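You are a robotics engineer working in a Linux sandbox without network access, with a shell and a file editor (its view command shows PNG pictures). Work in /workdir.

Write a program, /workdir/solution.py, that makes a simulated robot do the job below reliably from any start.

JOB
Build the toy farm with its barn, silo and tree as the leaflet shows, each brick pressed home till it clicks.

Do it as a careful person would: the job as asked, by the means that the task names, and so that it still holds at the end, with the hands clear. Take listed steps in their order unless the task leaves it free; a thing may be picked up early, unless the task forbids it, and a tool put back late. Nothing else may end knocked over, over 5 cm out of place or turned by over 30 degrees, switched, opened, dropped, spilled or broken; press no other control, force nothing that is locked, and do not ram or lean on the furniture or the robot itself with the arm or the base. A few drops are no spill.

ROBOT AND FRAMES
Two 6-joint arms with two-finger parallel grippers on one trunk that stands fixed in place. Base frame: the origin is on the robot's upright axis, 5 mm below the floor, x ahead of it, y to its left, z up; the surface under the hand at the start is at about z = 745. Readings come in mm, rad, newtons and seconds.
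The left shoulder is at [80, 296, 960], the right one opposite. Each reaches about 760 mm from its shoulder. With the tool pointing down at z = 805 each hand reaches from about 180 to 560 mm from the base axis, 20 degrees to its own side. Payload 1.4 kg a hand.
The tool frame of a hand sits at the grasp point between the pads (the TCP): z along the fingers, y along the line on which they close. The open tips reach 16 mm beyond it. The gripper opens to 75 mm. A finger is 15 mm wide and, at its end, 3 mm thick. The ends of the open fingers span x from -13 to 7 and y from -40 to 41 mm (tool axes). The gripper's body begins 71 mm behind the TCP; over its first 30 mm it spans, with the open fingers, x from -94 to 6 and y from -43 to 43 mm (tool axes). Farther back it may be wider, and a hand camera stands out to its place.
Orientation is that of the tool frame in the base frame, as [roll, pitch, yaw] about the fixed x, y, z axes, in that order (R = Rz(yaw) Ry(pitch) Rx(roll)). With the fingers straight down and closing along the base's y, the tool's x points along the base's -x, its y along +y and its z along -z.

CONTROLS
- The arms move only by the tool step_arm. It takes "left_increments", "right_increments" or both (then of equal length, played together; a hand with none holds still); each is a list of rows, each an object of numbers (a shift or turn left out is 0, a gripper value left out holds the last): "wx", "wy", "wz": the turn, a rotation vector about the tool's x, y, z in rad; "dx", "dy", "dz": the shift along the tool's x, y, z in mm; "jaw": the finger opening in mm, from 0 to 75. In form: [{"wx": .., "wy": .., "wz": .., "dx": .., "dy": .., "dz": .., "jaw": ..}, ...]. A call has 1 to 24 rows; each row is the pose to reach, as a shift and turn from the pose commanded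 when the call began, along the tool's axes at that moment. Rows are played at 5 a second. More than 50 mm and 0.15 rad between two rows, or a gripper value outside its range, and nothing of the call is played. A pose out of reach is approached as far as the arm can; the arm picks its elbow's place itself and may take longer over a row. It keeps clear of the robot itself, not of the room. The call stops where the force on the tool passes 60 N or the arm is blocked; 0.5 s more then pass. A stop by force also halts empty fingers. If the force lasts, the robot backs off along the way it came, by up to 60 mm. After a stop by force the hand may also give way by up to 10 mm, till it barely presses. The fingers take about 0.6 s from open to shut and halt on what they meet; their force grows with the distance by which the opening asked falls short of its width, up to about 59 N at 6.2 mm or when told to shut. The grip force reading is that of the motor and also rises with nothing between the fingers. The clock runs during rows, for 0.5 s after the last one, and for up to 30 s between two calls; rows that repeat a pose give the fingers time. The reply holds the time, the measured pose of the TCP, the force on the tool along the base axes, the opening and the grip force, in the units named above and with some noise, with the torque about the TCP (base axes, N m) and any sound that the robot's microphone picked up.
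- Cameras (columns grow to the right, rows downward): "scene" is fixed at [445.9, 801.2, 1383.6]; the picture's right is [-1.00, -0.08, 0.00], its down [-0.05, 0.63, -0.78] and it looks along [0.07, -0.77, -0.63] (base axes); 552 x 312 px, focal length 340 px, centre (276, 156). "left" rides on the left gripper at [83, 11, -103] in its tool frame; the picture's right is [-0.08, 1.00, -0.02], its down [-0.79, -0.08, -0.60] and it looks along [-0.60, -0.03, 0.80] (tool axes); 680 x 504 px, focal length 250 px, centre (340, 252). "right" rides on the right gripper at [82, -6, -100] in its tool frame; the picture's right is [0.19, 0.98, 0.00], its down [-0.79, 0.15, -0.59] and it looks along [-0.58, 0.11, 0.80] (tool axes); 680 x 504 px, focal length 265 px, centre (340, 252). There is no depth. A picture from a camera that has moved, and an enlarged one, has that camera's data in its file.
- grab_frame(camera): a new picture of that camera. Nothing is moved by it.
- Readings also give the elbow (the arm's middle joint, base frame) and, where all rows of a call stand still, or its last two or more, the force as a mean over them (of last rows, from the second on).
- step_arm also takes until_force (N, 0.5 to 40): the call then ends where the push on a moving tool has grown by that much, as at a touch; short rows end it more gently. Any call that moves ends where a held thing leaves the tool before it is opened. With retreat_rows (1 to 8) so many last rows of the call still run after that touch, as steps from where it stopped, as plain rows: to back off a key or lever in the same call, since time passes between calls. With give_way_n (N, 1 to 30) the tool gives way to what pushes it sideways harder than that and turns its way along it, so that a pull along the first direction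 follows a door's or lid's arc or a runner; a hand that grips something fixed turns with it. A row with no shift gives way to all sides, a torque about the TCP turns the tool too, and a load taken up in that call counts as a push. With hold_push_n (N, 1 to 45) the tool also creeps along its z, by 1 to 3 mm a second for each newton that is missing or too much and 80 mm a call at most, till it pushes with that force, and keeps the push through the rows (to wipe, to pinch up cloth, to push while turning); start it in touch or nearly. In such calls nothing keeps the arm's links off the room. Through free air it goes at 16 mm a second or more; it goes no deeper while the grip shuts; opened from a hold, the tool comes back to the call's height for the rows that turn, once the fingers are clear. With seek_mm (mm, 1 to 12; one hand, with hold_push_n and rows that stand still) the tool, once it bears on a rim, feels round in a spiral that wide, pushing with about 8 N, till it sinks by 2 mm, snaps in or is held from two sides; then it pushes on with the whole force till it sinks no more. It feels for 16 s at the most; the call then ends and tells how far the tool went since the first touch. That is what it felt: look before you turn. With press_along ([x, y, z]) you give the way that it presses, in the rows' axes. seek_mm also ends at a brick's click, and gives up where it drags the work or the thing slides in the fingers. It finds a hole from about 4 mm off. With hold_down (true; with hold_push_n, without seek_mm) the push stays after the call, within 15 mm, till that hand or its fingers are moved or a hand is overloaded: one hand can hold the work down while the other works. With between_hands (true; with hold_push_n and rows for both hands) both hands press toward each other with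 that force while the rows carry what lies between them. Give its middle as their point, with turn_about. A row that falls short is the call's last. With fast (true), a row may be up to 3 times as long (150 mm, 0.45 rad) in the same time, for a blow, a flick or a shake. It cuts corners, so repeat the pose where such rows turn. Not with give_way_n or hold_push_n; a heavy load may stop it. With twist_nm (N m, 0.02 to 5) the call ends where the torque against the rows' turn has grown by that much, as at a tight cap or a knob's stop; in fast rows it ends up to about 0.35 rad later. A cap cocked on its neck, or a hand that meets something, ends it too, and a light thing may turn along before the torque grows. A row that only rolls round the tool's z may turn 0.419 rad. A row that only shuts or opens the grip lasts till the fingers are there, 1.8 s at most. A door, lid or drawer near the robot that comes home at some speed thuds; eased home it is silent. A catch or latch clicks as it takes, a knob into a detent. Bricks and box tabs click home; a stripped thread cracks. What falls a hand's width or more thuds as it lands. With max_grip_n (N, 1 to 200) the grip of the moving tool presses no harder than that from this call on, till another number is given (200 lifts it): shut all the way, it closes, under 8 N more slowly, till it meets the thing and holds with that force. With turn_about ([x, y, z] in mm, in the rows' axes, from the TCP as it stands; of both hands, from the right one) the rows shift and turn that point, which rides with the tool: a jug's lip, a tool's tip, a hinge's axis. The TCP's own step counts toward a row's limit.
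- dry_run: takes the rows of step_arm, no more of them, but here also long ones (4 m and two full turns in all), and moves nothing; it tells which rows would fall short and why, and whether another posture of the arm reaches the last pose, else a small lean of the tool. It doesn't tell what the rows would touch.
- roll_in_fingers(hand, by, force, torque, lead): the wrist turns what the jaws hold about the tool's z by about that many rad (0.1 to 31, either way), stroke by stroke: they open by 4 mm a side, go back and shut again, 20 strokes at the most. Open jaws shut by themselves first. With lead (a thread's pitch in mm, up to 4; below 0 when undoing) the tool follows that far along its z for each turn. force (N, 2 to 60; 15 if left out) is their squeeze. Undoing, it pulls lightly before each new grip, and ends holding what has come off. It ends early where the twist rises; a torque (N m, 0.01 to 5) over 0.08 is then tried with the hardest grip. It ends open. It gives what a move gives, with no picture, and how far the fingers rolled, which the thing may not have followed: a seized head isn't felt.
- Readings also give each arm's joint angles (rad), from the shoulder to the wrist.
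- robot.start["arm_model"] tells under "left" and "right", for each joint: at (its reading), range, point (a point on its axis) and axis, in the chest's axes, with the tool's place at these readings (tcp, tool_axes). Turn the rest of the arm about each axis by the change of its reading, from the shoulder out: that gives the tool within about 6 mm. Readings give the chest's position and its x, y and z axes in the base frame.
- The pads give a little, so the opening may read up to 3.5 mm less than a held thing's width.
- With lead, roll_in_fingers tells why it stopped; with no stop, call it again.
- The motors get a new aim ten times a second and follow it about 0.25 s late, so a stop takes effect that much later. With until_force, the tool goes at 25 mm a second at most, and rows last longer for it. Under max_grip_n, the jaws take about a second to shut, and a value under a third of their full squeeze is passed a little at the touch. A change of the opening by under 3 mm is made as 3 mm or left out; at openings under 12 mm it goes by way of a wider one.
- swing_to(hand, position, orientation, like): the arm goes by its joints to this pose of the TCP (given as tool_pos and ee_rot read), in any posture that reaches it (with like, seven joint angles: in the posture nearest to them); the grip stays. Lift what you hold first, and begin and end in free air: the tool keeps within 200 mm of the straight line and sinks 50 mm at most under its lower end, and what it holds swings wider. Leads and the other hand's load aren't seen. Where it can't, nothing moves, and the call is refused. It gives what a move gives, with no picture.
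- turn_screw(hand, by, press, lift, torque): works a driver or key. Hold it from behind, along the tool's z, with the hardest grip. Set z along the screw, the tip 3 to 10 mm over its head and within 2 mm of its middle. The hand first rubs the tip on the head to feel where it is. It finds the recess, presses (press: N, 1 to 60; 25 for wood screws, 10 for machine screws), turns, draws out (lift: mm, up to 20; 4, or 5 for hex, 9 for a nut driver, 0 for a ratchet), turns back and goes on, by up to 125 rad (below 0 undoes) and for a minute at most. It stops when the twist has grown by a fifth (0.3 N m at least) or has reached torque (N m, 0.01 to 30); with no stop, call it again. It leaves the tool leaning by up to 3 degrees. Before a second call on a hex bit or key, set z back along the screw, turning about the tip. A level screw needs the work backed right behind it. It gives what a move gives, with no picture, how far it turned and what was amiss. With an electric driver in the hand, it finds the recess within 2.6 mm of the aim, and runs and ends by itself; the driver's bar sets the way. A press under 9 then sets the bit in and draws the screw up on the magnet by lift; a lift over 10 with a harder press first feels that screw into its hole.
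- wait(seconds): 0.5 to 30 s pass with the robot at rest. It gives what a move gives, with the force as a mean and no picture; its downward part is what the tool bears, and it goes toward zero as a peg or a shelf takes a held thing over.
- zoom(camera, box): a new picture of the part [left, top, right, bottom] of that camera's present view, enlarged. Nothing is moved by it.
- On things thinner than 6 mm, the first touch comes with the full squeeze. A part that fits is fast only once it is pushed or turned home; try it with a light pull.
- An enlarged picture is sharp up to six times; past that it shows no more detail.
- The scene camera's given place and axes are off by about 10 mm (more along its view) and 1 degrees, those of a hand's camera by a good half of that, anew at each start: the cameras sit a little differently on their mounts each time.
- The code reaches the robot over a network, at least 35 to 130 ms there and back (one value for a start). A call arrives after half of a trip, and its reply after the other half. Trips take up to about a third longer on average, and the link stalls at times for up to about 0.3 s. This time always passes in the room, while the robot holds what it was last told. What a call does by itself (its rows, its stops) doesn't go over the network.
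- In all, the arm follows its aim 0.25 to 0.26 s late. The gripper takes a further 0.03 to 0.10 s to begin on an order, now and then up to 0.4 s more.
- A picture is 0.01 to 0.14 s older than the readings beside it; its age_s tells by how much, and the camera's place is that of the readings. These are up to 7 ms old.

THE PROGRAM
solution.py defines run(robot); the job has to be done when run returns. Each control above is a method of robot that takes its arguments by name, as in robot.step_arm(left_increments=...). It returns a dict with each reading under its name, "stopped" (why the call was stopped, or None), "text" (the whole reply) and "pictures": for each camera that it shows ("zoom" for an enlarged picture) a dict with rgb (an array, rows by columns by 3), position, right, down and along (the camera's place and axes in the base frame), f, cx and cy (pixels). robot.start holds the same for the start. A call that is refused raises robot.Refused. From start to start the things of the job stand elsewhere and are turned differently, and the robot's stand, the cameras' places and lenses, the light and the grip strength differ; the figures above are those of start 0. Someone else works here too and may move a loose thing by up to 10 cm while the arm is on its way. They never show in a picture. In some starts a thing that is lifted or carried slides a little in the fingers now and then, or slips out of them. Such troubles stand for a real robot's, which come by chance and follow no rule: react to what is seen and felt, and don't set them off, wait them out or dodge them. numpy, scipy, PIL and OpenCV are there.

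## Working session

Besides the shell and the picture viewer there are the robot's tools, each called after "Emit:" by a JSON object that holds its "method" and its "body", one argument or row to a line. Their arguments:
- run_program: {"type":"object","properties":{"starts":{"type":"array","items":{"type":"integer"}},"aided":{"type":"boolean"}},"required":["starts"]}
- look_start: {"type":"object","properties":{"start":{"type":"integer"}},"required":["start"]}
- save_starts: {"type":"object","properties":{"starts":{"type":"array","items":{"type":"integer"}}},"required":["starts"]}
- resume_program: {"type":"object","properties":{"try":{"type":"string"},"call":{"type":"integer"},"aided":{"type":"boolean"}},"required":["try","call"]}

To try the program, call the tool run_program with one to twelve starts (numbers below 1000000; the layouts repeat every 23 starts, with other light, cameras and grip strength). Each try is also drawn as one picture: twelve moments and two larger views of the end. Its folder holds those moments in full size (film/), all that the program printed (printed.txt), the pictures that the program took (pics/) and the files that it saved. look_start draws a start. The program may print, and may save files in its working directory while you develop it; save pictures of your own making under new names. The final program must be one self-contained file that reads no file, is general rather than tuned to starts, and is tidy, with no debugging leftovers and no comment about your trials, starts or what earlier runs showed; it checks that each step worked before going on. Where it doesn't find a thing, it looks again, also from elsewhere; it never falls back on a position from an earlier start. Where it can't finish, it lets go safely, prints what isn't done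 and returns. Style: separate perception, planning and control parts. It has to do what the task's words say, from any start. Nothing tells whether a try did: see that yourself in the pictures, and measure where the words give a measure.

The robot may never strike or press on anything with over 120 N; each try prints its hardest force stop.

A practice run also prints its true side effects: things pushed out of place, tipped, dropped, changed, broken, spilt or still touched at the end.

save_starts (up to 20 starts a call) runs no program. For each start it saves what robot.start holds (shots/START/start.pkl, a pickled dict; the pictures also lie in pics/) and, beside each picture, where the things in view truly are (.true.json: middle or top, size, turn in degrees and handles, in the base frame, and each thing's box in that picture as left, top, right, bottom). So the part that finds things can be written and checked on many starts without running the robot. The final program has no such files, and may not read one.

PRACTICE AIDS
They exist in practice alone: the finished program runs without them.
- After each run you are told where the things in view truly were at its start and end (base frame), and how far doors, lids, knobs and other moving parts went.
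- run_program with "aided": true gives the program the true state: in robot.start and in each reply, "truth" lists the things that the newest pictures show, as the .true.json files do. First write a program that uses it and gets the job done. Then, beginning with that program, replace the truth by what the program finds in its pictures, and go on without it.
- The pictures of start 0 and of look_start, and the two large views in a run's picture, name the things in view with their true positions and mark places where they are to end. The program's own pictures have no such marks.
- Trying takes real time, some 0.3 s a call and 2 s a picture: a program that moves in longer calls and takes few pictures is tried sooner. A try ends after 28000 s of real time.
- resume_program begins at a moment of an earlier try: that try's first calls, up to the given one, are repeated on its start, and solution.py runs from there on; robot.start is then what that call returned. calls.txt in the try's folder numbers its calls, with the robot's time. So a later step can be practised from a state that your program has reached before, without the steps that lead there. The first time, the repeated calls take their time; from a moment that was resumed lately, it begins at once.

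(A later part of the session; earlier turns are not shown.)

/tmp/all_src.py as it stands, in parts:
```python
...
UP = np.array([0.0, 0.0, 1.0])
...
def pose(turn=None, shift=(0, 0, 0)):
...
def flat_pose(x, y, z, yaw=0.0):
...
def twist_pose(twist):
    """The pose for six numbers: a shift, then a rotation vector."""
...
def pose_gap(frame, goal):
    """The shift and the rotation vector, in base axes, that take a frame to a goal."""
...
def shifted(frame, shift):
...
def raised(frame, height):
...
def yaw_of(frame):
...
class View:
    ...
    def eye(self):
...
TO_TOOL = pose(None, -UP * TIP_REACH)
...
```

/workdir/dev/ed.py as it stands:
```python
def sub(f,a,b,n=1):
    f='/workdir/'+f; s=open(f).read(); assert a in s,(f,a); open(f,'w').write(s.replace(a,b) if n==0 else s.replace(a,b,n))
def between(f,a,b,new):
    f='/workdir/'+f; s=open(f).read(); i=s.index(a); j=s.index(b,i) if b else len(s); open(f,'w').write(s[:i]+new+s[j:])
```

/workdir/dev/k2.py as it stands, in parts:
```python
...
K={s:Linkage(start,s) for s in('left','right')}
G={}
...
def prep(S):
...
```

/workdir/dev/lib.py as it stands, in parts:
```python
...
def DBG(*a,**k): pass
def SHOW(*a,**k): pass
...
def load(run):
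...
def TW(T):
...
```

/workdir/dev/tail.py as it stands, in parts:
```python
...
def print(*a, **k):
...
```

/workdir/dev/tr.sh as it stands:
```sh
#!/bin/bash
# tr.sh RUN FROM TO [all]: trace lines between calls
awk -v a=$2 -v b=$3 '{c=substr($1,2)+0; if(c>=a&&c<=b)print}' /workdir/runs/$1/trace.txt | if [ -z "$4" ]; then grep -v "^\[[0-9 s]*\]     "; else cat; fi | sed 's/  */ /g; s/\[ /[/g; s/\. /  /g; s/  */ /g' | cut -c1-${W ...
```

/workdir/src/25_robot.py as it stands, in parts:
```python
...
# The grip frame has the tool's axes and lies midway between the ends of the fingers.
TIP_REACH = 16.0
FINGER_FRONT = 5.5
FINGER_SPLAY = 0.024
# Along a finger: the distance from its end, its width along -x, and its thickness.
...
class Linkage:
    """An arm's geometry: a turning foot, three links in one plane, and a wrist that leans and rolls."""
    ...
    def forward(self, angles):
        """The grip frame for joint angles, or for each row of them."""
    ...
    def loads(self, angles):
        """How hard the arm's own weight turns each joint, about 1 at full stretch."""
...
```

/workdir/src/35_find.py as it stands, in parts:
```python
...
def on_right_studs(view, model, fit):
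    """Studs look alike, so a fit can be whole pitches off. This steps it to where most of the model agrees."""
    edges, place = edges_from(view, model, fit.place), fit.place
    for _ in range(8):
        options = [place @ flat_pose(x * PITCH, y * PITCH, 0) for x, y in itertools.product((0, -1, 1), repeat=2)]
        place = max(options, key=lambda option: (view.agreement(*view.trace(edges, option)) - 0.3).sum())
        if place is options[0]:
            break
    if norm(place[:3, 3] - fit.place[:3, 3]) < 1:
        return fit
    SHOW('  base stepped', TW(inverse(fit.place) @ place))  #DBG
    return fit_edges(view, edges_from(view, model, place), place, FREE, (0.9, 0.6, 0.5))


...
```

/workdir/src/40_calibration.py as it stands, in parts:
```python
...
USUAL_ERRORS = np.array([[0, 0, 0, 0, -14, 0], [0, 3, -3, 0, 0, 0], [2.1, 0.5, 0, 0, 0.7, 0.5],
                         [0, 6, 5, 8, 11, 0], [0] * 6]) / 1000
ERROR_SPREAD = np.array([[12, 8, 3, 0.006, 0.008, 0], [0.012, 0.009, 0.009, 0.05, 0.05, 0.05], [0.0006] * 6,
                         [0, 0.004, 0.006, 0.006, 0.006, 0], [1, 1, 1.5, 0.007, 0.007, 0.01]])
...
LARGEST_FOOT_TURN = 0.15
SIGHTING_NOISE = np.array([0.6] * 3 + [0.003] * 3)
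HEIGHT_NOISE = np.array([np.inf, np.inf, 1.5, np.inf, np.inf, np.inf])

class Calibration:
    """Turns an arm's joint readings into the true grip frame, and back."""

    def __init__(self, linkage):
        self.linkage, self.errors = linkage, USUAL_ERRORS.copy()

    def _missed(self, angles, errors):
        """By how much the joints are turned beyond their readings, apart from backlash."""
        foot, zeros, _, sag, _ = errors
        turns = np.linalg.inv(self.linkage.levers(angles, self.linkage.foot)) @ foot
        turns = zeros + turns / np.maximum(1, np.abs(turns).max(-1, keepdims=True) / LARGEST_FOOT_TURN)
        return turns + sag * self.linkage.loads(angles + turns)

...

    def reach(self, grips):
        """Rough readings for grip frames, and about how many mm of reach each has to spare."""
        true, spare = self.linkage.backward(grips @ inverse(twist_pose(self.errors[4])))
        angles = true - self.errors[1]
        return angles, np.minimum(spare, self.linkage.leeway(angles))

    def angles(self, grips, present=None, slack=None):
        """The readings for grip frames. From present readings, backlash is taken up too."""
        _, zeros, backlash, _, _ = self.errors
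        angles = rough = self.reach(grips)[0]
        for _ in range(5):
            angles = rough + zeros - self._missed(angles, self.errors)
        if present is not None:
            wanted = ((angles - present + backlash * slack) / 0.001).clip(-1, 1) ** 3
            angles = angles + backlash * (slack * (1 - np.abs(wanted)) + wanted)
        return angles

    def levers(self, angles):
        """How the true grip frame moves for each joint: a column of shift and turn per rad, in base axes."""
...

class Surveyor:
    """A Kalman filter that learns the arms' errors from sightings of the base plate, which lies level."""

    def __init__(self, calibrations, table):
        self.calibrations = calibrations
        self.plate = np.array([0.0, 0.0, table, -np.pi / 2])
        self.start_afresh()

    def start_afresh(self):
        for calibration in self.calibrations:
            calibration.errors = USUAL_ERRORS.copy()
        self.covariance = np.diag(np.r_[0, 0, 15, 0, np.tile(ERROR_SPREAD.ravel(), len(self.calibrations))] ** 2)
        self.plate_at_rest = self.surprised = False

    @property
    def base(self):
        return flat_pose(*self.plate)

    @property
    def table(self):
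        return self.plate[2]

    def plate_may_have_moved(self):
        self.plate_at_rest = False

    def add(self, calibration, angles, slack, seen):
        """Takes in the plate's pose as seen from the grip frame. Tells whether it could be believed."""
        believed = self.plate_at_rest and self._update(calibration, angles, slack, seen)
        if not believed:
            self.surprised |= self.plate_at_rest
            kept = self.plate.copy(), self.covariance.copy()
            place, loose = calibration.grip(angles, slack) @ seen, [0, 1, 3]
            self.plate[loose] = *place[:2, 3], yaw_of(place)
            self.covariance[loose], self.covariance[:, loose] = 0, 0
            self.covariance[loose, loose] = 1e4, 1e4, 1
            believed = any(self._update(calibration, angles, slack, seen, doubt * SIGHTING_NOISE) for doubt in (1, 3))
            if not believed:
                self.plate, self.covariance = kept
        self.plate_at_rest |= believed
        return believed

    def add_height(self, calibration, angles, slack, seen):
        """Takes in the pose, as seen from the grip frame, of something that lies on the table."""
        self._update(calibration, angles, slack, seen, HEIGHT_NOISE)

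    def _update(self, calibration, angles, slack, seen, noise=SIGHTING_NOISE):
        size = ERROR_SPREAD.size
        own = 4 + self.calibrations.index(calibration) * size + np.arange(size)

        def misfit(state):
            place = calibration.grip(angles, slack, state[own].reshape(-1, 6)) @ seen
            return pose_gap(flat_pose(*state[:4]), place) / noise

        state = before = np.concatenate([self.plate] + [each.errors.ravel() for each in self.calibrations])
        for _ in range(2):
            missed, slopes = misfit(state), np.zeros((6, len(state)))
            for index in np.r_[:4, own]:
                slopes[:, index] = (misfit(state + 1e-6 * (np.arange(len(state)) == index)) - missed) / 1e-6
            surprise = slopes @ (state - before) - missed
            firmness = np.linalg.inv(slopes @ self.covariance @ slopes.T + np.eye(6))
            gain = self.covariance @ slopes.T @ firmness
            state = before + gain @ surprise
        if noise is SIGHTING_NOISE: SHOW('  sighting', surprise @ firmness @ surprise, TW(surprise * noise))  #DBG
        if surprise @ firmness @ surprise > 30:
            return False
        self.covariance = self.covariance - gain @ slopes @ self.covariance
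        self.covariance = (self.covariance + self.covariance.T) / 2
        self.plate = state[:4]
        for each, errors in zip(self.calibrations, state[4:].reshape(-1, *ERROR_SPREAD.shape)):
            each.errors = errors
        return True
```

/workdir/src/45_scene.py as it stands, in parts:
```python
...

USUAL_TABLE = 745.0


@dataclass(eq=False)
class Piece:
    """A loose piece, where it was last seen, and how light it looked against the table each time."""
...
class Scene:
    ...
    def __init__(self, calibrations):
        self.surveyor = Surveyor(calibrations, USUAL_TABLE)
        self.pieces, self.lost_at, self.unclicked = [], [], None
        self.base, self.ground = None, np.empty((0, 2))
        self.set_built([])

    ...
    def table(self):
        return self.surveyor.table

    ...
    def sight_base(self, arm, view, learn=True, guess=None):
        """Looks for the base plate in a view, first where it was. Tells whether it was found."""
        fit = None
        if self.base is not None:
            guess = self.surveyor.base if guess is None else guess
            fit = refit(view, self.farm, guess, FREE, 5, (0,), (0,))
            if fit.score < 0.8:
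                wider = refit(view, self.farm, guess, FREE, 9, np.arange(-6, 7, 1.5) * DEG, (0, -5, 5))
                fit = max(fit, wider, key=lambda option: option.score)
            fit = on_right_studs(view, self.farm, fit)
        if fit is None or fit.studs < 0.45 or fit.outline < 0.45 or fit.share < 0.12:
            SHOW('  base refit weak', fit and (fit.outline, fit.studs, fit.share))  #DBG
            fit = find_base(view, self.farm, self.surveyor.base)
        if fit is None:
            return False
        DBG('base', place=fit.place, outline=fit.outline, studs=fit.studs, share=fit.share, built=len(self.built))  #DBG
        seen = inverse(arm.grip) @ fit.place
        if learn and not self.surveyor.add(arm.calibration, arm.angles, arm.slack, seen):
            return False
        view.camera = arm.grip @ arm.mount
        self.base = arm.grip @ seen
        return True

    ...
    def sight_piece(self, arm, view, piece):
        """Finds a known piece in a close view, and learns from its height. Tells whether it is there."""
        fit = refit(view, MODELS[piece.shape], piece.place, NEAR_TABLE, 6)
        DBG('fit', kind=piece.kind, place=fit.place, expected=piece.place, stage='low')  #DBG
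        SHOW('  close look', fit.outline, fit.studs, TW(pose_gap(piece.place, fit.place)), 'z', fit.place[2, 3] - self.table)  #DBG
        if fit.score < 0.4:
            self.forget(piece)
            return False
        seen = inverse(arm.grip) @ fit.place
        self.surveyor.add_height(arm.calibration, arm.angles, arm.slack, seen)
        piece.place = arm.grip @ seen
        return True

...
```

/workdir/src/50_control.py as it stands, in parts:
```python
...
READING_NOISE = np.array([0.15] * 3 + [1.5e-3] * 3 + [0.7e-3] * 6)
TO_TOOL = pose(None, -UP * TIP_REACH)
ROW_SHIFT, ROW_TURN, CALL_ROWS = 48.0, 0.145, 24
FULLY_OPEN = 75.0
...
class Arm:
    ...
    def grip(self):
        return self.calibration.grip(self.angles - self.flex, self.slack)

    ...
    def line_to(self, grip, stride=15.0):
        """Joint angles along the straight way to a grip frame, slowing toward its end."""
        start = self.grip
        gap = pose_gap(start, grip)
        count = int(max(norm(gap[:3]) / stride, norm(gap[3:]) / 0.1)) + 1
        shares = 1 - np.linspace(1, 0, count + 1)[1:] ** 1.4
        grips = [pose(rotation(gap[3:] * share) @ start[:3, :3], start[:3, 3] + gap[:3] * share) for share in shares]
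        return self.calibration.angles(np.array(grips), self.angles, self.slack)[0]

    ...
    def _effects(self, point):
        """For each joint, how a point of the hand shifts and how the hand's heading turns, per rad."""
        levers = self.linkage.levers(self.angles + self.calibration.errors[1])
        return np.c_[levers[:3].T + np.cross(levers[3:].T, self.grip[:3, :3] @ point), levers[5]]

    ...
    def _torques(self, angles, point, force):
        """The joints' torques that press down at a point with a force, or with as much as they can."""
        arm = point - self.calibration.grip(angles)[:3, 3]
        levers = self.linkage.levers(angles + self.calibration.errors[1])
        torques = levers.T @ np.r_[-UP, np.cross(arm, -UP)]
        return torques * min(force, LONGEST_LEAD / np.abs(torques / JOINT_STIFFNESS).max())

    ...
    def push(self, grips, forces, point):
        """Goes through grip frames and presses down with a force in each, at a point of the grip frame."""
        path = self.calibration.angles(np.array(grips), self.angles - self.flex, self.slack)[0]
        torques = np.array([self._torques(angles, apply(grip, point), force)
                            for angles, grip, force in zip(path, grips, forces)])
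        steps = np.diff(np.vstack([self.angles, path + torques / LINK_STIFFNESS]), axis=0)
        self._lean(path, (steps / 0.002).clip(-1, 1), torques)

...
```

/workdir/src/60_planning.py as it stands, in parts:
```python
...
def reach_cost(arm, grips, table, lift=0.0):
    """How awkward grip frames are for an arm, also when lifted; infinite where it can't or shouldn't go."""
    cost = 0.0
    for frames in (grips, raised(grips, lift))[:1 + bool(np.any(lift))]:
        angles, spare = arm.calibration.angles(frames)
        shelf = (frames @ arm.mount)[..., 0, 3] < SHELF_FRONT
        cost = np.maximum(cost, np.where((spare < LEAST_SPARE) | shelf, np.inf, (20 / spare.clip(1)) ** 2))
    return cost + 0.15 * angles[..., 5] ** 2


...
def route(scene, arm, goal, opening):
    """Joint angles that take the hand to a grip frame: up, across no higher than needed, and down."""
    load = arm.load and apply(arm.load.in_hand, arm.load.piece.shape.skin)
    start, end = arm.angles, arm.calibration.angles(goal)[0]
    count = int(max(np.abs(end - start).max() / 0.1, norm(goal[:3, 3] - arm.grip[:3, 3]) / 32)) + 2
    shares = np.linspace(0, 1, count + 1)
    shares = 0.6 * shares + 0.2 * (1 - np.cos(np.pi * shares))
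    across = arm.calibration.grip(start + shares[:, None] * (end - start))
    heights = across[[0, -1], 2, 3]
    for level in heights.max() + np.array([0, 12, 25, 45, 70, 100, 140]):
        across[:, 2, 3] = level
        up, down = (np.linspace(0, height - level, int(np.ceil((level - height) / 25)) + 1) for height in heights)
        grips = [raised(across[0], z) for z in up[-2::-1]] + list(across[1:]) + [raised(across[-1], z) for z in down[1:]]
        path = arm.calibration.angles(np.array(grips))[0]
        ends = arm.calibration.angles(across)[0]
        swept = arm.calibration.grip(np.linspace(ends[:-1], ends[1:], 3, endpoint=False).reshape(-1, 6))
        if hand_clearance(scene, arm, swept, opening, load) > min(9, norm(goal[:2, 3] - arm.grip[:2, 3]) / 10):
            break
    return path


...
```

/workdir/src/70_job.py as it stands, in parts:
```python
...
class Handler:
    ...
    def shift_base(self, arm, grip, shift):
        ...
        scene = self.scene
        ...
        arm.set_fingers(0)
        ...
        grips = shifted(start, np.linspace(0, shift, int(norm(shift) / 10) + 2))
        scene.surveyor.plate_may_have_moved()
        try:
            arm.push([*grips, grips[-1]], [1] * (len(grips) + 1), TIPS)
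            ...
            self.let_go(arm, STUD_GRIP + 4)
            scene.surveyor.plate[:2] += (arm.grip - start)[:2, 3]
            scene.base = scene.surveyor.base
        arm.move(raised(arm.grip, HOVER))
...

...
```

```bash
cd /workdir && python - <<'E'
import sys; sys.path.insert(0,'dev')
from ed import *
f='src/40_calibration.py'
between(f,'    def _missed(','    def reach(','''    def true_angles(self, angles, errors=None):
        """How far the joints are really turned at some readings, apart from backlash."""
        foot, zeros, _, sag, _ = self.errors if errors is None else errors
        turns = np.linalg.inv(self.linkage.levers(angles, self.linkage.foot)) @ foot
        angles = angles + zeros + turns / np.maximum(1, np.abs(turns).max(-1, keepdims=True) / LARGEST_FOOT_TURN)
        return angles + sag * self.linkage.loads(angles)

    def grip(self, angles, slack=0.0, errors=None):
        """`slack` tells for each joint, from -1 to 1, which way it last turned."""
        _, _, backlash, _, hand = self.errors if errors is None else errors
        return self.linkage.forward(self.true_angles(angles, errors) - backlash * slack) @ twist_pose(hand)

''')
sub(f,'''        for _ in range(5):
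            angles = rough + zeros - self._missed(angles, self.errors)''','''        for _ in range(8):
            angles = angles + rough + zeros - self.true_angles(angles)''')
f='src/50_control.py'
sub(f,'self.angles, self.slack)[0]','self.angles, self.slack)')
sub(f,'self.angles - self.flex, self.slack)[0]','self.angles - self.flex, self.slack)')
sub(f,'self.linkage.levers(self.angles + self.calibration.errors[1])','self.calibration.levers(self.angles)')
between(f,'        arm = point - self.calibration.grip','        return torques * min','''        torques = -self.linkage.levers(self.calibration.true_angles(angles), point)[2]
''')
f='src/60_planning.py'
sub(f,'angles, spare = arm.calibration.angles(frames)','angles, spare = arm.calibration.reach(frames)')
sub(f,'angles(goal)[0]','angles(goal)'); sub(f,'angles(np.array(grips))[0]','angles(np.array(grips))'); sub(f,'angles(across)[0]','angles(across)')
E
cd dev && cat > k8.py <<'E'
from lib import *
start=pickle.load(open('/workdir/shots/0/start.pkl','rb')); k=Linkage(start,'left')
q=np.array([.3,.9,1.1,.8,1.9,.7]); here,moved=k.forward(q),k.forward(q+1e-6*np.eye(6))
print(np.abs(np.array([pose_gap(here,m) for m in moved]).T/1e-6-k.levers(q)).max())
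D=pickle.load(open('/tmp/kin.pkl','rb'))
import lib
for run in sorted({r for r,s in D}):
    C={s:Calibration(Linkage(start,s)) for s in('left','right')}; sv=Surveyor(list(C.values()),745.)
    for side in C:
        out=[]; lib.SHOW=lambda *a: out.append(round(a[1]))
        S=D[run,side]
        for i in np.random.default_rng(0).permutation(len(S))[:40]: s=S[i]; sv.add(C[side],s['q'],s['slack'],s['seen'])
        Q=np.array([s['q'] for s in S]); print(run,side,out,np.abs(C[side].angles(C[side].grip(Q))-Q).max().round(5))
    print(sv.plate,TW(S[-1]['true']))
E
python k8.py; cd ..; dev/tr.sh 019_start51 685 730 | cut -c1-170 | head -40
```

```text
0.00025734166507618284
020_start51 left [10, 6, 8, 7, 2, 8, 4, 5, 5, 2, 1, 3, 10, 1, 3, 1, 5, 2, 3, 1, 4, 3, 11, 1, 3, 2, 4, 2, 11, 1, 3, 2, 20, 5, 1, 8, 1, 3, 2] 0.0
020_start51 right [1, 2, 2, 0, 1, 1, 0, 1, 1, 2, 3, 1, 3, 2, 1, 0, 0, 4, 6, 1, 0, 4, 2, 2, 5, 4, 0, 2, 1, 3, 2, 2, 1, 3, 1, 1, 6, 2, 3, 1] 0.0
[475.03 -16.07 746.4   -2.75] [ 475.  -15.  749.   -0.   -0. -157.]
020_start63 left [1, 51, 5, 14, 20, 4, 50, 2, 7, 6, 322, 252, 71, 65, 14, 385, 16, 393, 55, 9, 26, 126, 101, 69, 78, 261, 6, 7, 200, 20, 137, 12, 98, 138, 3, 8, 233, 112, 27] 0.0
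020_start63 right [5, 1, 1, 0, 3, 4, 3, 2, 3, 2, 1, 1, 2, 2, 3, 0, 3, 5, 4, 0, 2, 0, 3, 1, 1, 5, 2, 3, 0, 15, 1, 8, 4, 2, 2, 4, 2, 2, 1, 1] 1e-05
[567.37  78.56 741.96  -1.3 ] [542. 104. 742.   0.   0. -72.]
020_start66 left [1, 0, 0, 0, 1, 0, 0, 1, 3, 2, 1, 1, 2, 10, 0, 2, 1, 1, 1, 0, 0, 1, 0, 1, 1, 1, 0, 2, 3, 10, 2, 1, 0, 2, 1, 0, 1, 1, 3] 0.0
020_start66 right [3, 4, 1, 6, 2, 2, 1, 2, 2, 0, 4, 3, 18, 10, 10, 2, 1, 2, 0, 3, 1, 0, 1, 3, 4, 2, 63, 7, 2, 2, 3, 2, 1, 1, 4, 4, 6, 3, 1, 5] 8e-05
[450.42 137.3  743.94  -3.  ] [ 454.  151.  744.   -0.   -0. -171.]
020_start67 left [177, 48, 70, 573, 0, 1563, 1362, 1, 5, 1, 1, 5, 69, 53, 180, 1, 1966, 2, 90, 582, 1, 0, 1, 1572, 391, 4, 0, 3, 232, 3, 949, 2, 1, 1, 1, 2, 5404, 2914, 1] 9e-05
020_start67 right [3, 2, 0, 0, 3, 3, 8, 1, 0, 4, 2, 1, 7, 3, 2, 1, 3, 23, 3, 1, 3, 1, 2, 1, 2, 1, 2, 2, 0, 2, 1, 1, 1, 9, 2, 1, 12, 13, 0, 9] 0.0
[ 469.33 -114.19  741.33   -0.99] [ 470. -120.  740.    0.    0.  -57.]
[686 895s] in hand 0.94 0.94 [0 0 -0 -0 -0 0.]
[686 895s] touch white tile [-0.53, -0.05, 3.67, -0.07, 0.45, 0.12] [0.2 0.5 7.3] 0.0
[689 899s] TIP PRESS white tile of step 7 right [-32 24 96.] 164.0
[691 901s] last built 0.98 0.98 [0.18, 0.01, 3.37, -0.03, -0.28, 0.05]
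[695 906s] tip press 12 [-1.8 -1.2 12.1] [0.5 -0.3 1.2 -0.1 -0.2 -0 ]
[696 907s] TEXT step_arm ['heard: click']
[696 907s] tip press 18 [-1.7 -0.4 18.6] [0.4 -0.2 -0.5 -0.1 -0.2 0 ]
[698 909s] PICK blue round right [496.9 -196.2 754.9] tilt 16.0 width 31.5
[700 916s] close look 0.9 0.8 [0.1 0.4 1.3 -0 -0 -0.2] z -0.79
[700 916s] approach True [0.1 0.4 1.3] -0.21
[703 919s] close look 0.13 0.17 [0.4 -0.3 0.3 -0 0 0.4] z -0.5
[703 919s] SETBACK the blue round is not between the fingers
[705 922s] SEARCH ['blue round'] [497 -195.8 756.3]
[707 926s] new blue round [497.9 -195.1 756.3] -18.04 0.85 0.85 []
[707 926s] PICK blue round right [497.9 -195.1 756.3] tilt 16.0 width 31.5
[709 934s] close look 0.91 0.77 [-0.7 -0.5 0 0 0 0 ] z -0.72
[709 934s] approach True [-0.7 -0.5 0.1] 0.02
[712 937s] close look 0.3 0.09 [-0.3 4.5 4 -0 0 -0.8] z 3.34
[712 937s] SETBACK the blue round is not between the fingers
[714 940s] SEARCH ['blue round'] [497.2 -195.7 756.4]
[716 945s] new blue round [497.5 -194.6 756.3] -18.08 0.87 0.84 []
[716 945s] PICK blue round right [497.5 -194.6 756.3] tilt 16.0 width 31.5
[718 953s] close look 0.89 0.8 [-0.1 -1.5 0.3 0 -0 -0.2] z -0.37
[718 953s] approach True [-0.1 -1.5 0.4] -0.16
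[721 956s] close look 0.19 0.15 [0 0.2 0.3 0 -0 -0.6] z -0.05
[721 956s] SETBACK the blue round is not between the fingers
[723 958s] SEARCH ['blue round'] [497.4 -196.1 756.7]
[725 963s] new blue round [497.7 -194.7 756.3] -18.35 0.85 0.86 []
[725 963s] PICK blue round right [497.7 -194.7 756.3] tilt 16.0 width 31.5
[727 972s] close look 0.93 0.8 [-0.3 -1.7 0.3 0 0 0 ] z -0.5
[727 972s] approach True [-0.3 -1.7 0.3] 0.02
[730 974s] close look 0.25 0.14 [0.2 -2.3 -0.8 -0 -0 -3.6] z -1.24
[730 974s] SETBACK the blue round is not between the fingers
```

```bash
cd /workdir/dev && B=1 python v1.py 019_start51 700 703
```

```text
(no output)
```

View /workdir/view/a.png

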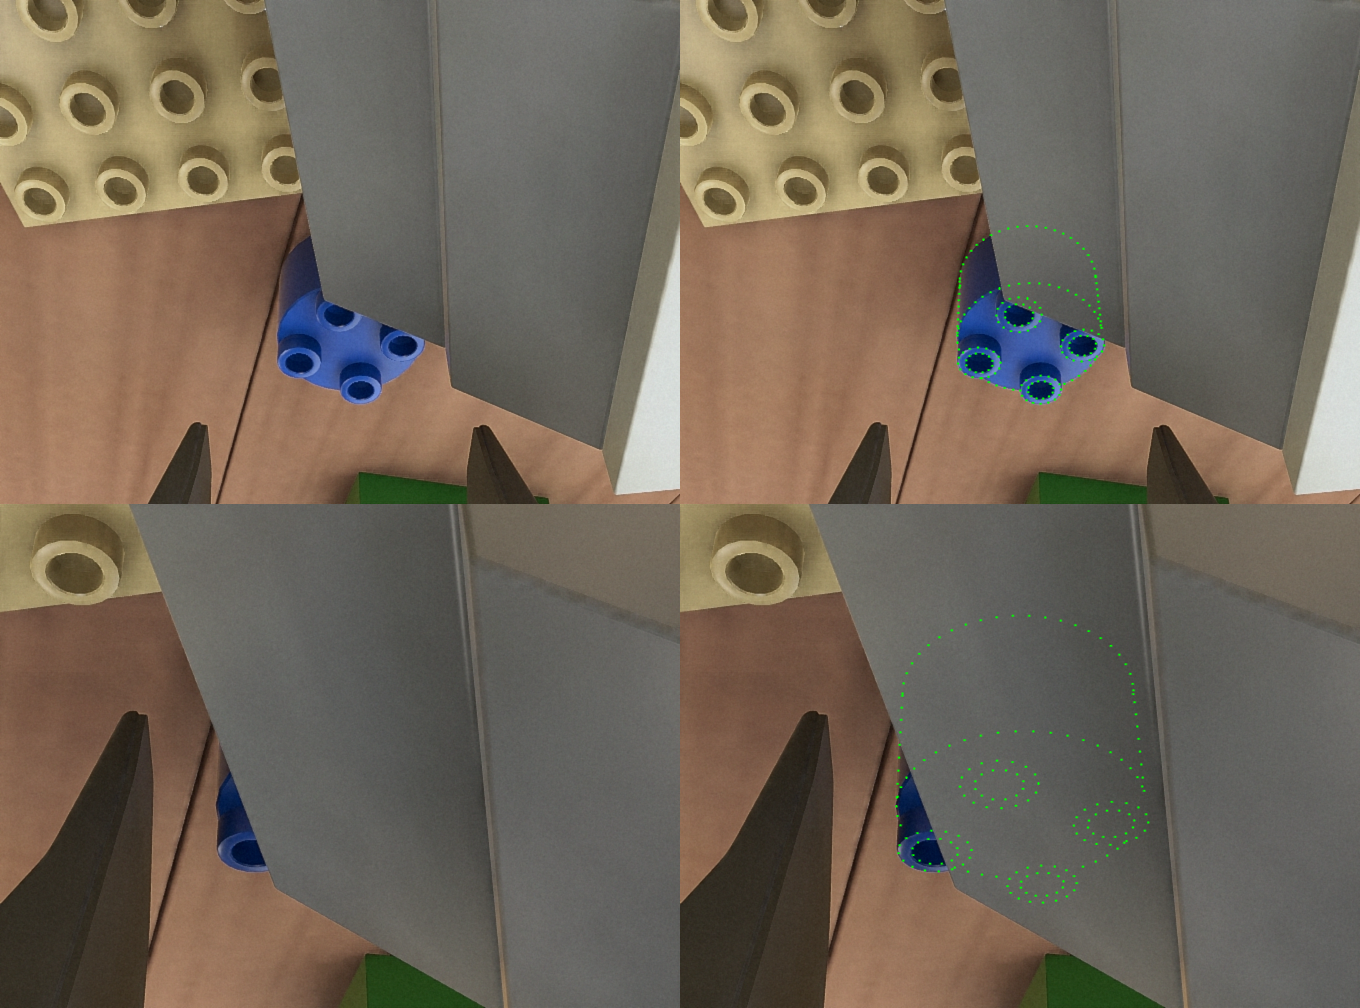

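```bash
cd /workdir && cat src/20_pieces.py; cat dev/t9.py | head -50
```

```text
# ======================================================================================
# The pieces and the leaflet's design
# ======================================================================================

PITCH = 16.0
BRICK_HEIGHT = 19.2
PLATE_HEIGHT = 6.4
SIDE_PLAY = 0.25
UNDER_PLAY = 0.25
SLOPE_LIP = 7.2
STUD_HEIGHT = 4.2
STUD_RADIUS = 4.6
STUD_BORE = 2.9


class Shape:
    """A piece's form. Its frame lies in the middle of the underside, with z up."""

    def __init__(self, columns, rows, height, form="box"):
        self.columns, self.rows, self.height, self.form = columns, rows, height, form
        self.half = np.array([columns, rows]) * PITCH / 2 - SIDE_PLAY
        self.radius = self.half[0] if form == "round" else norm(self.half)
        self.period = 2 * np.pi if form == "slope" else np.pi / 2 if columns == rows else np.pi
        studded = {"tile": 0, "slope": 1}.get(form, columns)
        self.top = height + STUD_HEIGHT * bool(studded)
        self.studs = np.array([[(i - (columns - 1) / 2) * PITCH, (j - (rows - 1) / 2) * PITCH, self.top]
                               for i in range(studded) for j in range(rows)]).reshape(-1, 3)
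        x, y = self.half
        if form == "round":
            rim = direction(np.arange(16) * np.pi / 8) * x
            self.corners, self.lines = np.vstack([rim + UP * UNDER_PLAY, rim + UP * height]), []
            return
        profile = [(-x, UNDER_PLAY), (x, UNDER_PLAY), (x, height), (-x, height)]
        if form == "slope":
            profile[2:3] = [(x, SLOPE_LIP), (0, height)]
        ends = [np.array([[a, side, b] for a, b in profile]) for side in (-y, y)]
        self.corners = np.vstack(ends)
        self.lines = list(zip(*ends)) + [line for end in ends for line in zip(end, np.roll(end, 1, 0))]

    @property
    def outline(self):
        """Points whose hull holds the piece with its studs."""
        rims = self.studs[:, None] + STUD_RADIUS * direction(np.arange(8) * np.pi / 4)
        return np.vstack([self.corners, rims.reshape(-1, 3)])

    @property
    def skin(self):
        """Points spread over the piece's body."""
        corners = self.corners[::len(self.corners) // 32 + 1]
        return np.unique((corners[:, None] * 2 + corners).reshape(-1, 3) / 3, axis=0)


BASE = Shape(10, 8, PLATE_HEIGHT)
WALL = Shape(2, 3, BRICK_HEIGHT)
SQUARE = Shape(2, 2, BRICK_HEIGHT)
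BEAM = Shape(4, 2, BRICK_HEIGHT)
LOFT = Shape(6, 3, PLATE_HEIGHT)
SLOPE = Shape(2, 3, BRICK_HEIGHT, "slope")
TILE = Shape(2, 3, PLATE_HEIGHT, "tile")
ROUND = Shape(2, 2, BRICK_HEIGHT, "round")

SHAPES = {
    "red brick": WALL, "yellow brick": SQUARE, "white plate": LOFT, "grey slope": SLOPE,
    "white tile": TILE, "blue round": ROUND, "white round": ROUND, "grey round": ROUND,
    "brown round": ROUND, "green beam": BEAM, "green brick": SQUARE,
}


class Step:
    """One piece of the leaflet: its first column and row of studs, and its level in plate heights."""

    def __init__(self, number, kind, column, row, level, yaw=0.0):
        self.number, self.kind, self.shape = number, kind, SHAPES[kind]
        self.seat = flat_pose((column + (self.shape.columns - BASE.columns) / 2) * PITCH,
                              (row + (self.shape.rows - BASE.rows) / 2) * PITCH,
                              level * PLATE_HEIGHT, yaw)

    def __str__(self):
        return f"{self.kind} of step {self.number}"


# Columns run to the right and rows upward in the leaflet's view from above.
DESIGN = [
    Step(2, "red brick", 0, 4, 1), Step(2, "yellow brick", 2, 5, 1), Step(2, "red brick", 4, 4, 1),
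    Step(3, "red brick", 0, 4, 4), Step(3, "red brick", 4, 4, 4),
    Step(4, "white plate", 0, 4, 7),
    Step(5, "grey slope", 0, 4, 8, np.pi), Step(5, "red brick", 2, 4, 8), Step(5, "grey slope", 4, 4, 8),
    Step(6, "grey slope", 1, 4, 11, np.pi), Step(6, "grey slope", 3, 4, 11),
    Step(7, "white tile", 2, 4, 14),
    Step(8, "blue round", 8, 5, 1), Step(8, "white round", 8, 5, 4),
    Step(9, "blue round", 8, 5, 7), Step(9, "white round", 8, 5, 10), Step(9, "grey round", 8, 5, 13),
    Step(10, "brown round", 7, 0, 1), Step(10, "green beam", 6, 0, 4), Step(10, "green brick", 7, 0, 7),
]


class Model:
    """Upright pieces that are joined: the solids they fill and the edges they show."""

    def __init__(self, parts):
        self.parts = parts
        self.prisms, self.drums, edges = [], [], []
        for shape, seat in parts:
            if shape.form == "round":
                self.drums.append([*seat[:3, 3], shape.radius, shape.height])
                edges += [self._circle(seat[:3, 3] + UP * z, shape.radius, 48, 0) for z in (UNDER_PLAY, shape.height)]
            else:
                planes = ConvexHull(apply(seat, shape.corners)).equations
                self.prisms.append(np.unique(planes.round(5), axis=0))
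                edges += [self._line(*apply(seat, line)) for line in shape.lines]
        self.cylinders = np.reshape(self.drums, (-1, 5))
        self.studs = np.vstack([apply(seat, shape.studs) for shape, seat in parts])
        self.studs = self.studs[self.distance(self.studs) > 0]
        for stud in self.studs:
            edges += [self._circle(stud, STUD_RADIUS, 16, -1), self._circle(stud, STUD_BORE, 12, 1)]
        self.edges = np.vstack(edges)
        pegs = [[x, y, z - STUD_HEIGHT, STUD_RADIUS, STUD_HEIGHT] for x, y, z in self.studs]
        self.cylinders = np.reshape(self.drums + pegs, (-1, 5))
        corners = np.vstack([apply(seat, shape.outline) for shape, seat in parts])
        self.low, self.high = corners.min(0), corners.max(0)

    # An edge sample is a point, a tangent and a sign: +1 where a stud's top gets brighter
    # outward, -1 where it gets darker, and 0 on the edges of a body.
    @staticmethod
    def _circle(centre, radius, count, sign):
        angles = (np.arange(count) + 0.5) * 2 * np.pi / count
        return np.c_[centre + radius * direction(angles), direction(angles + np.pi / 2), np.full(count, sign)]

    @staticmethod
    def _line(start, end):
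        count = int(np.clip(norm(end - start) / 2, 2, 30))
        points = start + np.outer((np.arange(count) + 0.5) / count, end - start)
        return np.c_[points, np.tile(unit(end - start), (count, 1)), np.zeros(count)]

    def distance(self, points):
        """Roughly how far points are from the solids; below 0 inside."""
        x, y, z, radius, height = self.cylinders.T
        beside = np.hypot(points[:, :1] - x, points[:, 1:2] - y) - radius
        nearest = np.maximum(beside, np.abs(points[:, 2:] - z - height / 2) - height / 2).min(1, initial=np.inf)
        for planes in self.prisms:
            nearest = np.minimum(nearest, (points @ planes[:, :3].T + planes[:, 3]).max(1))
        return nearest

    def hides(self, points, eye, studs=True, slack=0.12):
        """Which points cannot be seen from the eye."""
        rays = eye - points
        hidden = np.zeros(len(points), bool)
        for planes in self.prisms:
            rate = rays @ planes[:, :3].T + 1e-9
            cross = -(points @ planes[:, :3].T + planes[:, 3] + slack) / rate
            hidden |= np.where(rate < 0, cross, 0).max(1).clip(0) < np.where(rate > 0, cross, 1).min(1)
        flat = (rays[:, :2] ** 2).sum(1) + 1e-9
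        for x, y, z, radius, height in self.cylinders if studs else self.drums:
            near = np.flatnonzero(~hidden & (points[:, 2] < z + height - slack))
            away, ray = points[near] - [x, y, z], rays[near]
            middle = -(away[:, :2] * ray[:, :2]).sum(1) / flat[near]
            span = middle ** 2 - ((away[:, :2] ** 2).sum(1) - (radius - slack) ** 2) / flat[near]
            half = np.sqrt(span.clip(0))
            low, high = (slack - away[:, 2]) / ray[:, 2], (height - slack - away[:, 2]) / ray[:, 2]
            enter = np.maximum(middle - half, np.minimum(low, high)).clip(0)
            hidden[near] = enter < np.minimum(middle + half, np.maximum(low, high))
        return hidden

    def edges_seen(self, eye):
        edges = [self.edges]
        for x, y, z, radius, height in self.drums:
            away = eye[:2] - [x, y]
            if norm(away) > radius:
                for side in (-1, 1):
                    angle = np.arctan2(away[1], away[0]) + side * np.arccos(radius / norm(away))
                    foot = np.array([x, y, z]) + radius * direction(angle)
                    edges.append(self._line(foot, foot + UP * height))
        edges = np.vstack(edges)
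        return edges[~self.hides(edges[:, :3], eye)]


MODELS = {shape: Model([(shape, pose())]) for shape in {BASE, *SHAPES.values()}}


exec(open('dev/lib.py').read())
np.set_printoptions(precision=0)
def SHOW(*a): pass
def kind_of(n): return 'red brick' if 'red' in n else 'yellow brick' if 'yellow' in n else 'grey slope' if 'slope' in n else 'white tile' if 'tile' in n else 'white plate' if 'six' in n else n.split()[0]+' round'
class A:
    def __init__(s,st,side):
        s.side=side; s.linkage=Linkage(st,side); s.calibration=Calibration(s.linkage); s.angles=np.array(st[side+'_joint angles'])[JOINTS]; s.mount=inverse(s.linkage.forward(s.angles))@camT(st['pictures'][side])
    grip=property(lambda s:s.calibration.grip(s.angles))
def world(s):
    st=pickle.load(open(f'shots/{s}/start.pkl','rb')); arms=[A(st,x) for x in('left','right')]; sc=Scene([a.calibration for a in arms])
    for t in truth(s):
        z=t['foot_top_z'][0]
        if 'base' in t['name']: sc.base=flat_pose(*t['centre'][:2],z,wrap(t['yaw']*DEG+np.pi/2,np.pi)-np.pi/2); sc.surveyor.plate[2]=z
        else: k=kind_of(t['name']); sc.pieces.append(Piece(k,flat_pose(*t['centre'][:2],z,(t['yaw']+90*(k in('red brick','white tile')))*DEG),[0]))
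    sc.mark_ground(); return sc,arms
if __name__=='__main__':
  for s in map(int,sys.argv[1:]):
    sc,arms=world(s); t0=time.time(); sh=plan_base_shift(sc,arms); way=pieces_in_way(sc,sh); print(s,'shift',sh,len(way),round(time.time()-t0,1),end=' | ')
    for p in way:
        r=plan_ferry(sc,p,takings(sc,arms,p),{},swept_by_base(sc,sh))
        if r: p.place=r[2]
        else: print('STUCK',end=' ')
    sc.base=shifted(sc.base,sh)
    for step in DESIGN:
        ps=[p for p in sc.pieces if p.kind==step.kind]; out=''
        for i in range(4):
            if not ps: out='-' if seatings(sc,arms,step) else 'NOSEAT'; break
            r=plan_fetch(sc,arms,seatings(sc,arms,step),ps)
            if r: out+=r[1].side[0].upper()+str(round(r[2].tilt/DEG)); sc.pieces.remove(r[0]); break
            for p in sorted(ps,key=lambda p:norm(p.middle-sc.base[:3,3])):
                r=plan_ferry(sc,p,takings(sc,arms,p),{k:v[0] for k,v in seatings(sc,arms,step).items()},swept_by_base(sc,0))
                if r: p.place=r[2]; out+=r[0].side[0]+str(round(r[1].tilt/DEG)); break
            else: out+=f'DRAG{min(norm((p.middle-a.linkage.foot)[:2]) for a in arms):.0f}'; sc.pieces.remove(p); break
        print(out,end=' ',flush=True); sc.set_built(sc.built+[step])
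    print('|',round(time.time()-t0))
```

```bash
cd /workdir && python - <<'E'
import sys; sys.path.insert(0,'dev')
from ed import *
f='src/40_calibration.py'
between(f,'SIGHTING_NOISE =','\n\nclass Calibration','''USUAL_TABLE = 745.0
# How sure a sighting is of a thing's place, of its lean and of its heading.
PLATE_NOISE = np.array([0.6] * 3 + [0.003] * 4)
PIECE_NOISE = np.array([np.inf, np.inf, 1.5] + [np.inf] * 4)
''')
between(f,'class Surveyor',None,'''class Surveyor:
    """Learns the arms' errors from sightings of things that lie level on the table.

    A stay is a time during which the base plate is not moved, so that all its sightings must agree.
    """

    def __init__(self, calibrations):
        self.calibrations, self.base = calibrations, flat_pose(0, 0, USUAL_TABLE, -np.pi / 2)
        self.start_afresh()

    def start_afresh(self):
        self.sightings, self.cost, self.stay = [], 0.0, 0
        self.plate_at_rest = self.surprised = False
        self._adopt(np.zeros(len(self.calibrations) * ERROR_SPREAD.size))

    def plate_may_have_moved(self, by=0.0):
        self.plate_at_rest, self.base = False, shifted(self.base, by)

    def add_plate(self, arm, seen):
        """Takes in the plate's pose as seen from an arm's grip frame. Tells whether it could be believed."""
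        if not (self.plate_at_rest and self._add(arm, seen, self.stay, PLATE_NOISE)):
            self.surprised |= self.plate_at_rest
            if not any(self._add(arm, seen, self.stay + 1, doubt * PLATE_NOISE) for doubt in (1, 3)):
                return False
            self.stay, self.plate_at_rest = self.stay + 1, True
        place = arm.grip @ seen
        self.base = flat_pose(*place[:2, 3], self.base[2, 3], yaw_of(place))
        return True

    def add_piece(self, arm, seen):
        self._add(arm, seen, 0, PIECE_NOISE)

    @staticmethod
    def _errors(deviations):
        return USUAL_ERRORS + ERROR_SPREAD * deviations.reshape(-1, *ERROR_SPREAD.shape)

    def _adopt(self, deviations):
        self.deviations = deviations
        for calibration, errors in zip(self.calibrations, self._errors(deviations)):
            calibration.errors = errors

    def _add(self, arm, seen, stay, noise):
        """Fits the errors to all sightings and a new one, and keeps it unless it disagrees with them."""
        sightings = self.sightings + [(arm.calibration, arm.angles - arm.flex, arm.slack, seen, stay, noise)]
        owners, angles, slacks, seens, stays, noises = map(np.array, zip(*sightings))
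        together = stays[:, None] == stays

        def compare(deviations):
            places = seens.copy()
            for calibration, errors in zip(self.calibrations, self._errors(deviations)):
                own = owners == calibration
                if own.any():
                    places[own] = calibration.grip(angles[own], slacks[own], errors) @ seens[own]
            found = np.c_[places[:, :3, 3], places[:, :2, 2], places[:, :2, 0]]
            agreed = together @ found / together.sum(1)[:, None]
            agreed[:, 2:5] = np.average(found[:, 2], weights=noises[:, 2] ** -2), 0, 0
            return np.r_[((found - agreed) / noises).ravel(), deviations], agreed[0, 2]

        fit = least_squares(lambda deviations: compare(deviations)[0], self.deviations, method="lm", ftol=1e-3)
        if stay: SHOW('  sighting', 2 * (fit.cost - self.cost), stay)  #DBG
        if fit.cost > self.cost + 15:
            return False
        self.sightings, self.cost = sightings, fit.cost
        self.base = raised(self.base, compare(fit.x)[1] - self.base[2, 3])
        self._adopt(fit.x)
        return True


''')
f='src/45_scene.py'
sub(f,'''USUAL_TABLE = 745.0

''','')
sub(f,'Surveyor(calibrations, USUAL_TABLE)','Surveyor(calibrations)')
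sub(f,'return self.surveyor.table','return self.surveyor.base[2, 3]')
sub(f,'self.surveyor.add(arm.calibration, arm.angles, arm.slack, seen)','self.surveyor.add_plate(arm, seen)')
sub(f,'self.surveyor.add_height(arm.calibration, arm.angles, arm.slack, seen)','self.surveyor.add_piece(arm, seen)')
f='src/70_job.py'
sub(f,'''        scene.surveyor.plate_may_have_moved()
        try:''','''        try:''')
sub(f,'''            scene.surveyor.plate[:2] += (arm.grip - start)[:2, 3]
''','''            scene.surveyor.plate_may_have_moved((arm.grip - start)[:3, 3] * [1, 1, 0])
''')
sub('dev/t9.py','sc.surveyor.plate[2]=z','sc.surveyor.base=sc.base')
E
cd dev && cat > k8.py <<'E'
from lib import *
from types import SimpleNamespace as NS
start=pickle.load(open('/workdir/shots/0/start.pkl','rb'))
D=pickle.load(open('/tmp/kin.pkl','rb'))
import lib
class A(NS): grip=property(lambda s:s.calibration.grip(s.angles,s.slack))
for run in sorted({r for r,s in D}):
    C={s:Calibration(Linkage(start,s)) for s in('left','right')}; sv=Surveyor(list(C.values())); t=time.time()
    for side in C:
        out=[]; lib.SHOW=lambda *a: out.append(round(a[1]))
        S=D[run,side]
        for i in (np.random.default_rng(0).permutation(len(S))[:40] if '67' not in run else range(50)): s=S[i]; sv.add_plate(A(calibration=C[side],angles=s['q'],flex=0,slack=s['slack']),s['seen'])
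        print(run,side,*out)
    print(TW(sv.base),TW(S[-1]['true']),sv.stay,time.time()-t)
E
python k8.py
```

```text
020_start51 left 3 10 6 8 7 2 9 4 5 3 2 1 3 16 0 12 1 6 2 -61 1 2 1 7 1 1 1 6 0 13 0 2 0 19 5 2 5 1 2 0
020_start51 right 1 1 2 0 0 1 0 1 1 2 3 1 3 2 1 0 0 4 6 1 0 4 2 2 5 4 0 2 1 3 3 2 1 3 1 1 6 2 3 1
[ 475.47  -15.96  748.8    -0.     -0.   -157.24] [ 475.  -15.  749.   -0.   -0. -157.] 1 8.230194091796875
020_start63 left 3 1 53 3 64 1 4 7 3 11 1 15 2 173 3 164 1 35 4 25 8 182 1 6 289 1 32 0 15 7 46 2 43 1 19 124 0 183 0 2 8 69 4 28 63 5 7 71 6 88 2 8 16 119 1 60 2 14
020_start63 right 5 2 1 0 6 4 3 1 4 2 1 1 1 2 2 0 4 4 4 1 2 0 3 1 1 5 2 3 0 14 1 9 4 2 2 5 2 2 1 0
[566.27  81.1  739.56   0.     0.   -74.33] [542. 104. 742.   0.   0. -72.] 19 11.782579183578491
020_start66 left 0 1 0 0 0 1 0 0 1 3 2 1 1 2 10 0 2 1 1 1 0 0 1 0 1 1 1 0 2 3 10 2 1 0 2 1 0 1 1 3
020_start66 right 3 4 1 5 2 3 1 2 2 0 4 3 19 10 11 2 2 2 1 3 1 0 1 2 3 2 58 34 4 10 4 1 2 2 1 1 5 4 5 3 0 5
[ 455.98  151.34  743.71   -0.     -0.   -171.87] [ 454.  151.  744.   -0.   -0. -171.] 2 8.332295656204224
020_start67 left 0 1 1 0 0 5 2 0 2 0 1 0 2 5 1 3 184 0 3468 1 1 4 4 3 3 4 1 1 3 3 1 2 2 1 1 1 0 1 2 3 2 7 1 0 1 2 2 1 1 12 1 7
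020_start67 right 4 1 0 1 2 2 1 3 0 7 4 4 2 4 2 1 3 2 1 2 1 0 1 2 3 1 1 15 4 0 0 0 3 2 0 1 0 2 1 1 3 3 1 1 11 2 2 2 1 5
[ 469.83 -116.04  741.88    0.      0.    -56.96] [ 470. -120.  740.    0.    0.  -57.] 3 10.616795301437378
```

```bash
cd /workdir/dev && cat > k9.py <<'E'
from k2 import *
def model(mode,k,x,q,sl,par): return Calibration(k).grip(q,sl,USUAL_ERRORS+x[:30].reshape(5,6)*ERROR_SPREAD)
R={k:fit('',k[1],prep(S),0,model,30) for k,S in G.items()}
print([round(r[0]) for r in R.values()]); X=np.array([r[1] for r in R.values()]); print(X.mean(0).reshape(5,6)); print(X.std(0).reshape(5,6))
def err(q):
    out=[]
    for k,r in R.items():
        qq=np.array(q,float)
        if k[1]=='right': qq[[0,5]]*=-1
        out.append(pose_gap(K[k[1]].forward(qq)@TO_TOOL,model('',K[k[1]],r[1],qq,0,0)@TO_TOOL)[:3])
    return np.array(out)
q0=np.array([0,.1,1.8,1.23,1.57,0]); print(err(q0).T)
r=least_squares(lambda q:np.r_[(err(q)-err(q).mean(0)).ravel(),q-q0],q0); print(r.x,K['left'].forward(r.x)[:3,3]); print(err(r.x).T)
E
python k9.py
```

```text
[219, 156, 200, 171, 115, 307, 236, 231]
[[-0.26  0.07  0.07  0.08 -0.08 -0.  ]
 [ 0.13 -0.05  0.05 -0.39  0.09  0.24]
 [-0.   -0.   -0.06  0.01 -0.03 -0.01]
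 [-0.    0.    0.01  0.03  0.15  0.  ]
 [ 0.16 -0.02 -0.37  0.01 -0.21  0.06]]
[[0.92 0.44 0.43 0.38 0.61 0.  ]
 [0.81 0.43 0.44 0.92 0.62 0.79]
 [0.4  0.3  0.15 0.18 0.32 0.35]
 [0.   0.16 0.32 0.21 0.15 0.  ]
 [0.08 0.11 0.21 0.33 0.43 0.13]]
[[ 2.63 -2.89 -1.09  2.28 -1.04  1.05  0.67 -0.76]
 [-0.79  0.53  0.06 -2.65 -1.4  -1.27 -0.2   1.63]
 [ 0.68  1.18  0.89  0.88  2.    2.16  2.12  2.42]]
[0.01 0.46 1.66 0.97 1.51 0.18] [405.21 276.39 860.44]
[[ 2.6  -2.61 -1.47  1.9  -0.15  0.46  1.24 -1.35]
 [-0.34  0.14  0.21 -1.06 -0.75  0.07 -0.18  0.57]
 [ 2.34  0.72  1.69  0.72  2.15  1.96  2.29  2.16]]
```

```bash
cd /workdir && python - <<'E'
import sys; sys.path.insert(0,'dev')
from ed import *
f='src/40_calibration.py'
sub(f,'USUAL_TABLE = 745.0\n','''# However the hand is turned, in this posture its TCP lies within a few mm of where it is read.
MID_REACH, MID_REACH_SPREAD = np.array([0, 0.45, 1.65, 1.0, 1.55, 0]), 3.0
USUAL_TABLE = 745.0
''')
sub(f,'''            places = seens.copy()
''','''            places, oddities = seens.copy(), [deviations]
''')
between(f,'                if own.any():','            found =','''                grips = calibration.grip(np.vstack([MID_REACH, angles[own]]), np.vstack([np.zeros(6), slacks[own]]), errors)
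                places[own] = grips[1:] @ seens[own]
                oddities.append(((grips[0] - calibration.linkage.forward(MID_REACH)) @ TO_TOOL)[:3, 3] / MID_REACH_SPREAD)
''')
sub(f,'return np.r_[((found - agreed) / noises).ravel(), deviations], agreed[0, 2]','return np.concatenate([*(found - agreed) / noises, *oddities]), agreed[0, 2]')
sub(f,'[[12, 8, 3, 0.006','[[15, 10, 4, 0.006')
sub('src/50_control.py','TO_TOOL = pose(None, -UP * TIP_REACH)\n','')
sub('src/25_robot.py','TIP_REACH = 16.0\n','TIP_REACH = 16.0\nTO_TOOL = pose(None, -UP * TIP_REACH)\n')
E
cd dev; python k8.py
```

```text
020_start51 left 4 3 3 2 2 2 1 4 1 4 1 2 1 4 0 1 0 2 2 1 1 2 1 6 1 1 1 6 0 14 0 2 0 19 5 2 5 1 2 0
020_start51 right 1 1 1 0 0 1 0 1 1 2 2 1 3 2 1 0 0 4 6 1 0 4 1 2 5 4 0 2 1 3 2 2 1 3 1 1 6 2 3 1
[ 476.56  -14.53  748.5    -0.     -0.   -157.02] [ 475.  -15.  749.   -0.   -0. -157.] 1 10.496556758880615
020_start63 left 5 1 1 1 1 1 4 1 1 2 1 2 2 3 1 2 10 2 3 6 3 0 3 0 4 5 2 1 2 11 1 2 1 8 1 1 4 1 2 0
020_start63 right 2 2 1 0 2 5 2 1 2 3 1 1 1 1 2 0 3 3 4 0 2 0 3 1 1 5 2 3 0 14 1 8 4 2 2 5 2 2 1 1
[541.43 102.11 741.7    0.     0.   -72.39] [542. 104. 742.   0.   0. -72.] 1 10.677061080932617
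020_start66 left 0 1 0 0 0 1 0 0 2 3 2 1 1 2 10 0 2 1 1 1 0 0 1 0 1 1 1 1 2 3 10 2 2 0 2 1 0 1 1 3
020_start66 right 4 4 1 5 2 3 1 2 2 0 4 3 19 10 11 2 2 2 1 3 1 0 1 2 4 2 58 34 4 10 5 1 3 2 1 1 5 4 5 3 0 4
[ 455.77  151.51  742.59   -0.     -0.   -171.66] [ 454.  151.  744.   -0.   -0. -171.] 2 10.789024591445923
020_start67 left 0 1 1 0 0 5 2 0 2 0 1 0 2 5 1 3 196 0 3311 1 1 4 4 3 3 4 1 1 3 3 1 2 2 1 1 1 0 1 2 3 2 7 1 0 1 2 2 1 1 12 1 7
020_start67 right 4 1 1 2 2 2 1 3 0 7 4 4 2 4 2 1 3 2 1 2 1 0 1 2 3 1 1 15 4 0 0 0 3 2 0 1 0 2 1 1 3 3 1 1 11 2 4 2 1 5
[ 470.95 -118.41  739.67    0.      0.    -56.96] [ 470. -120.  740.    0.    0.  -57.] 3 14.224137306213379
```

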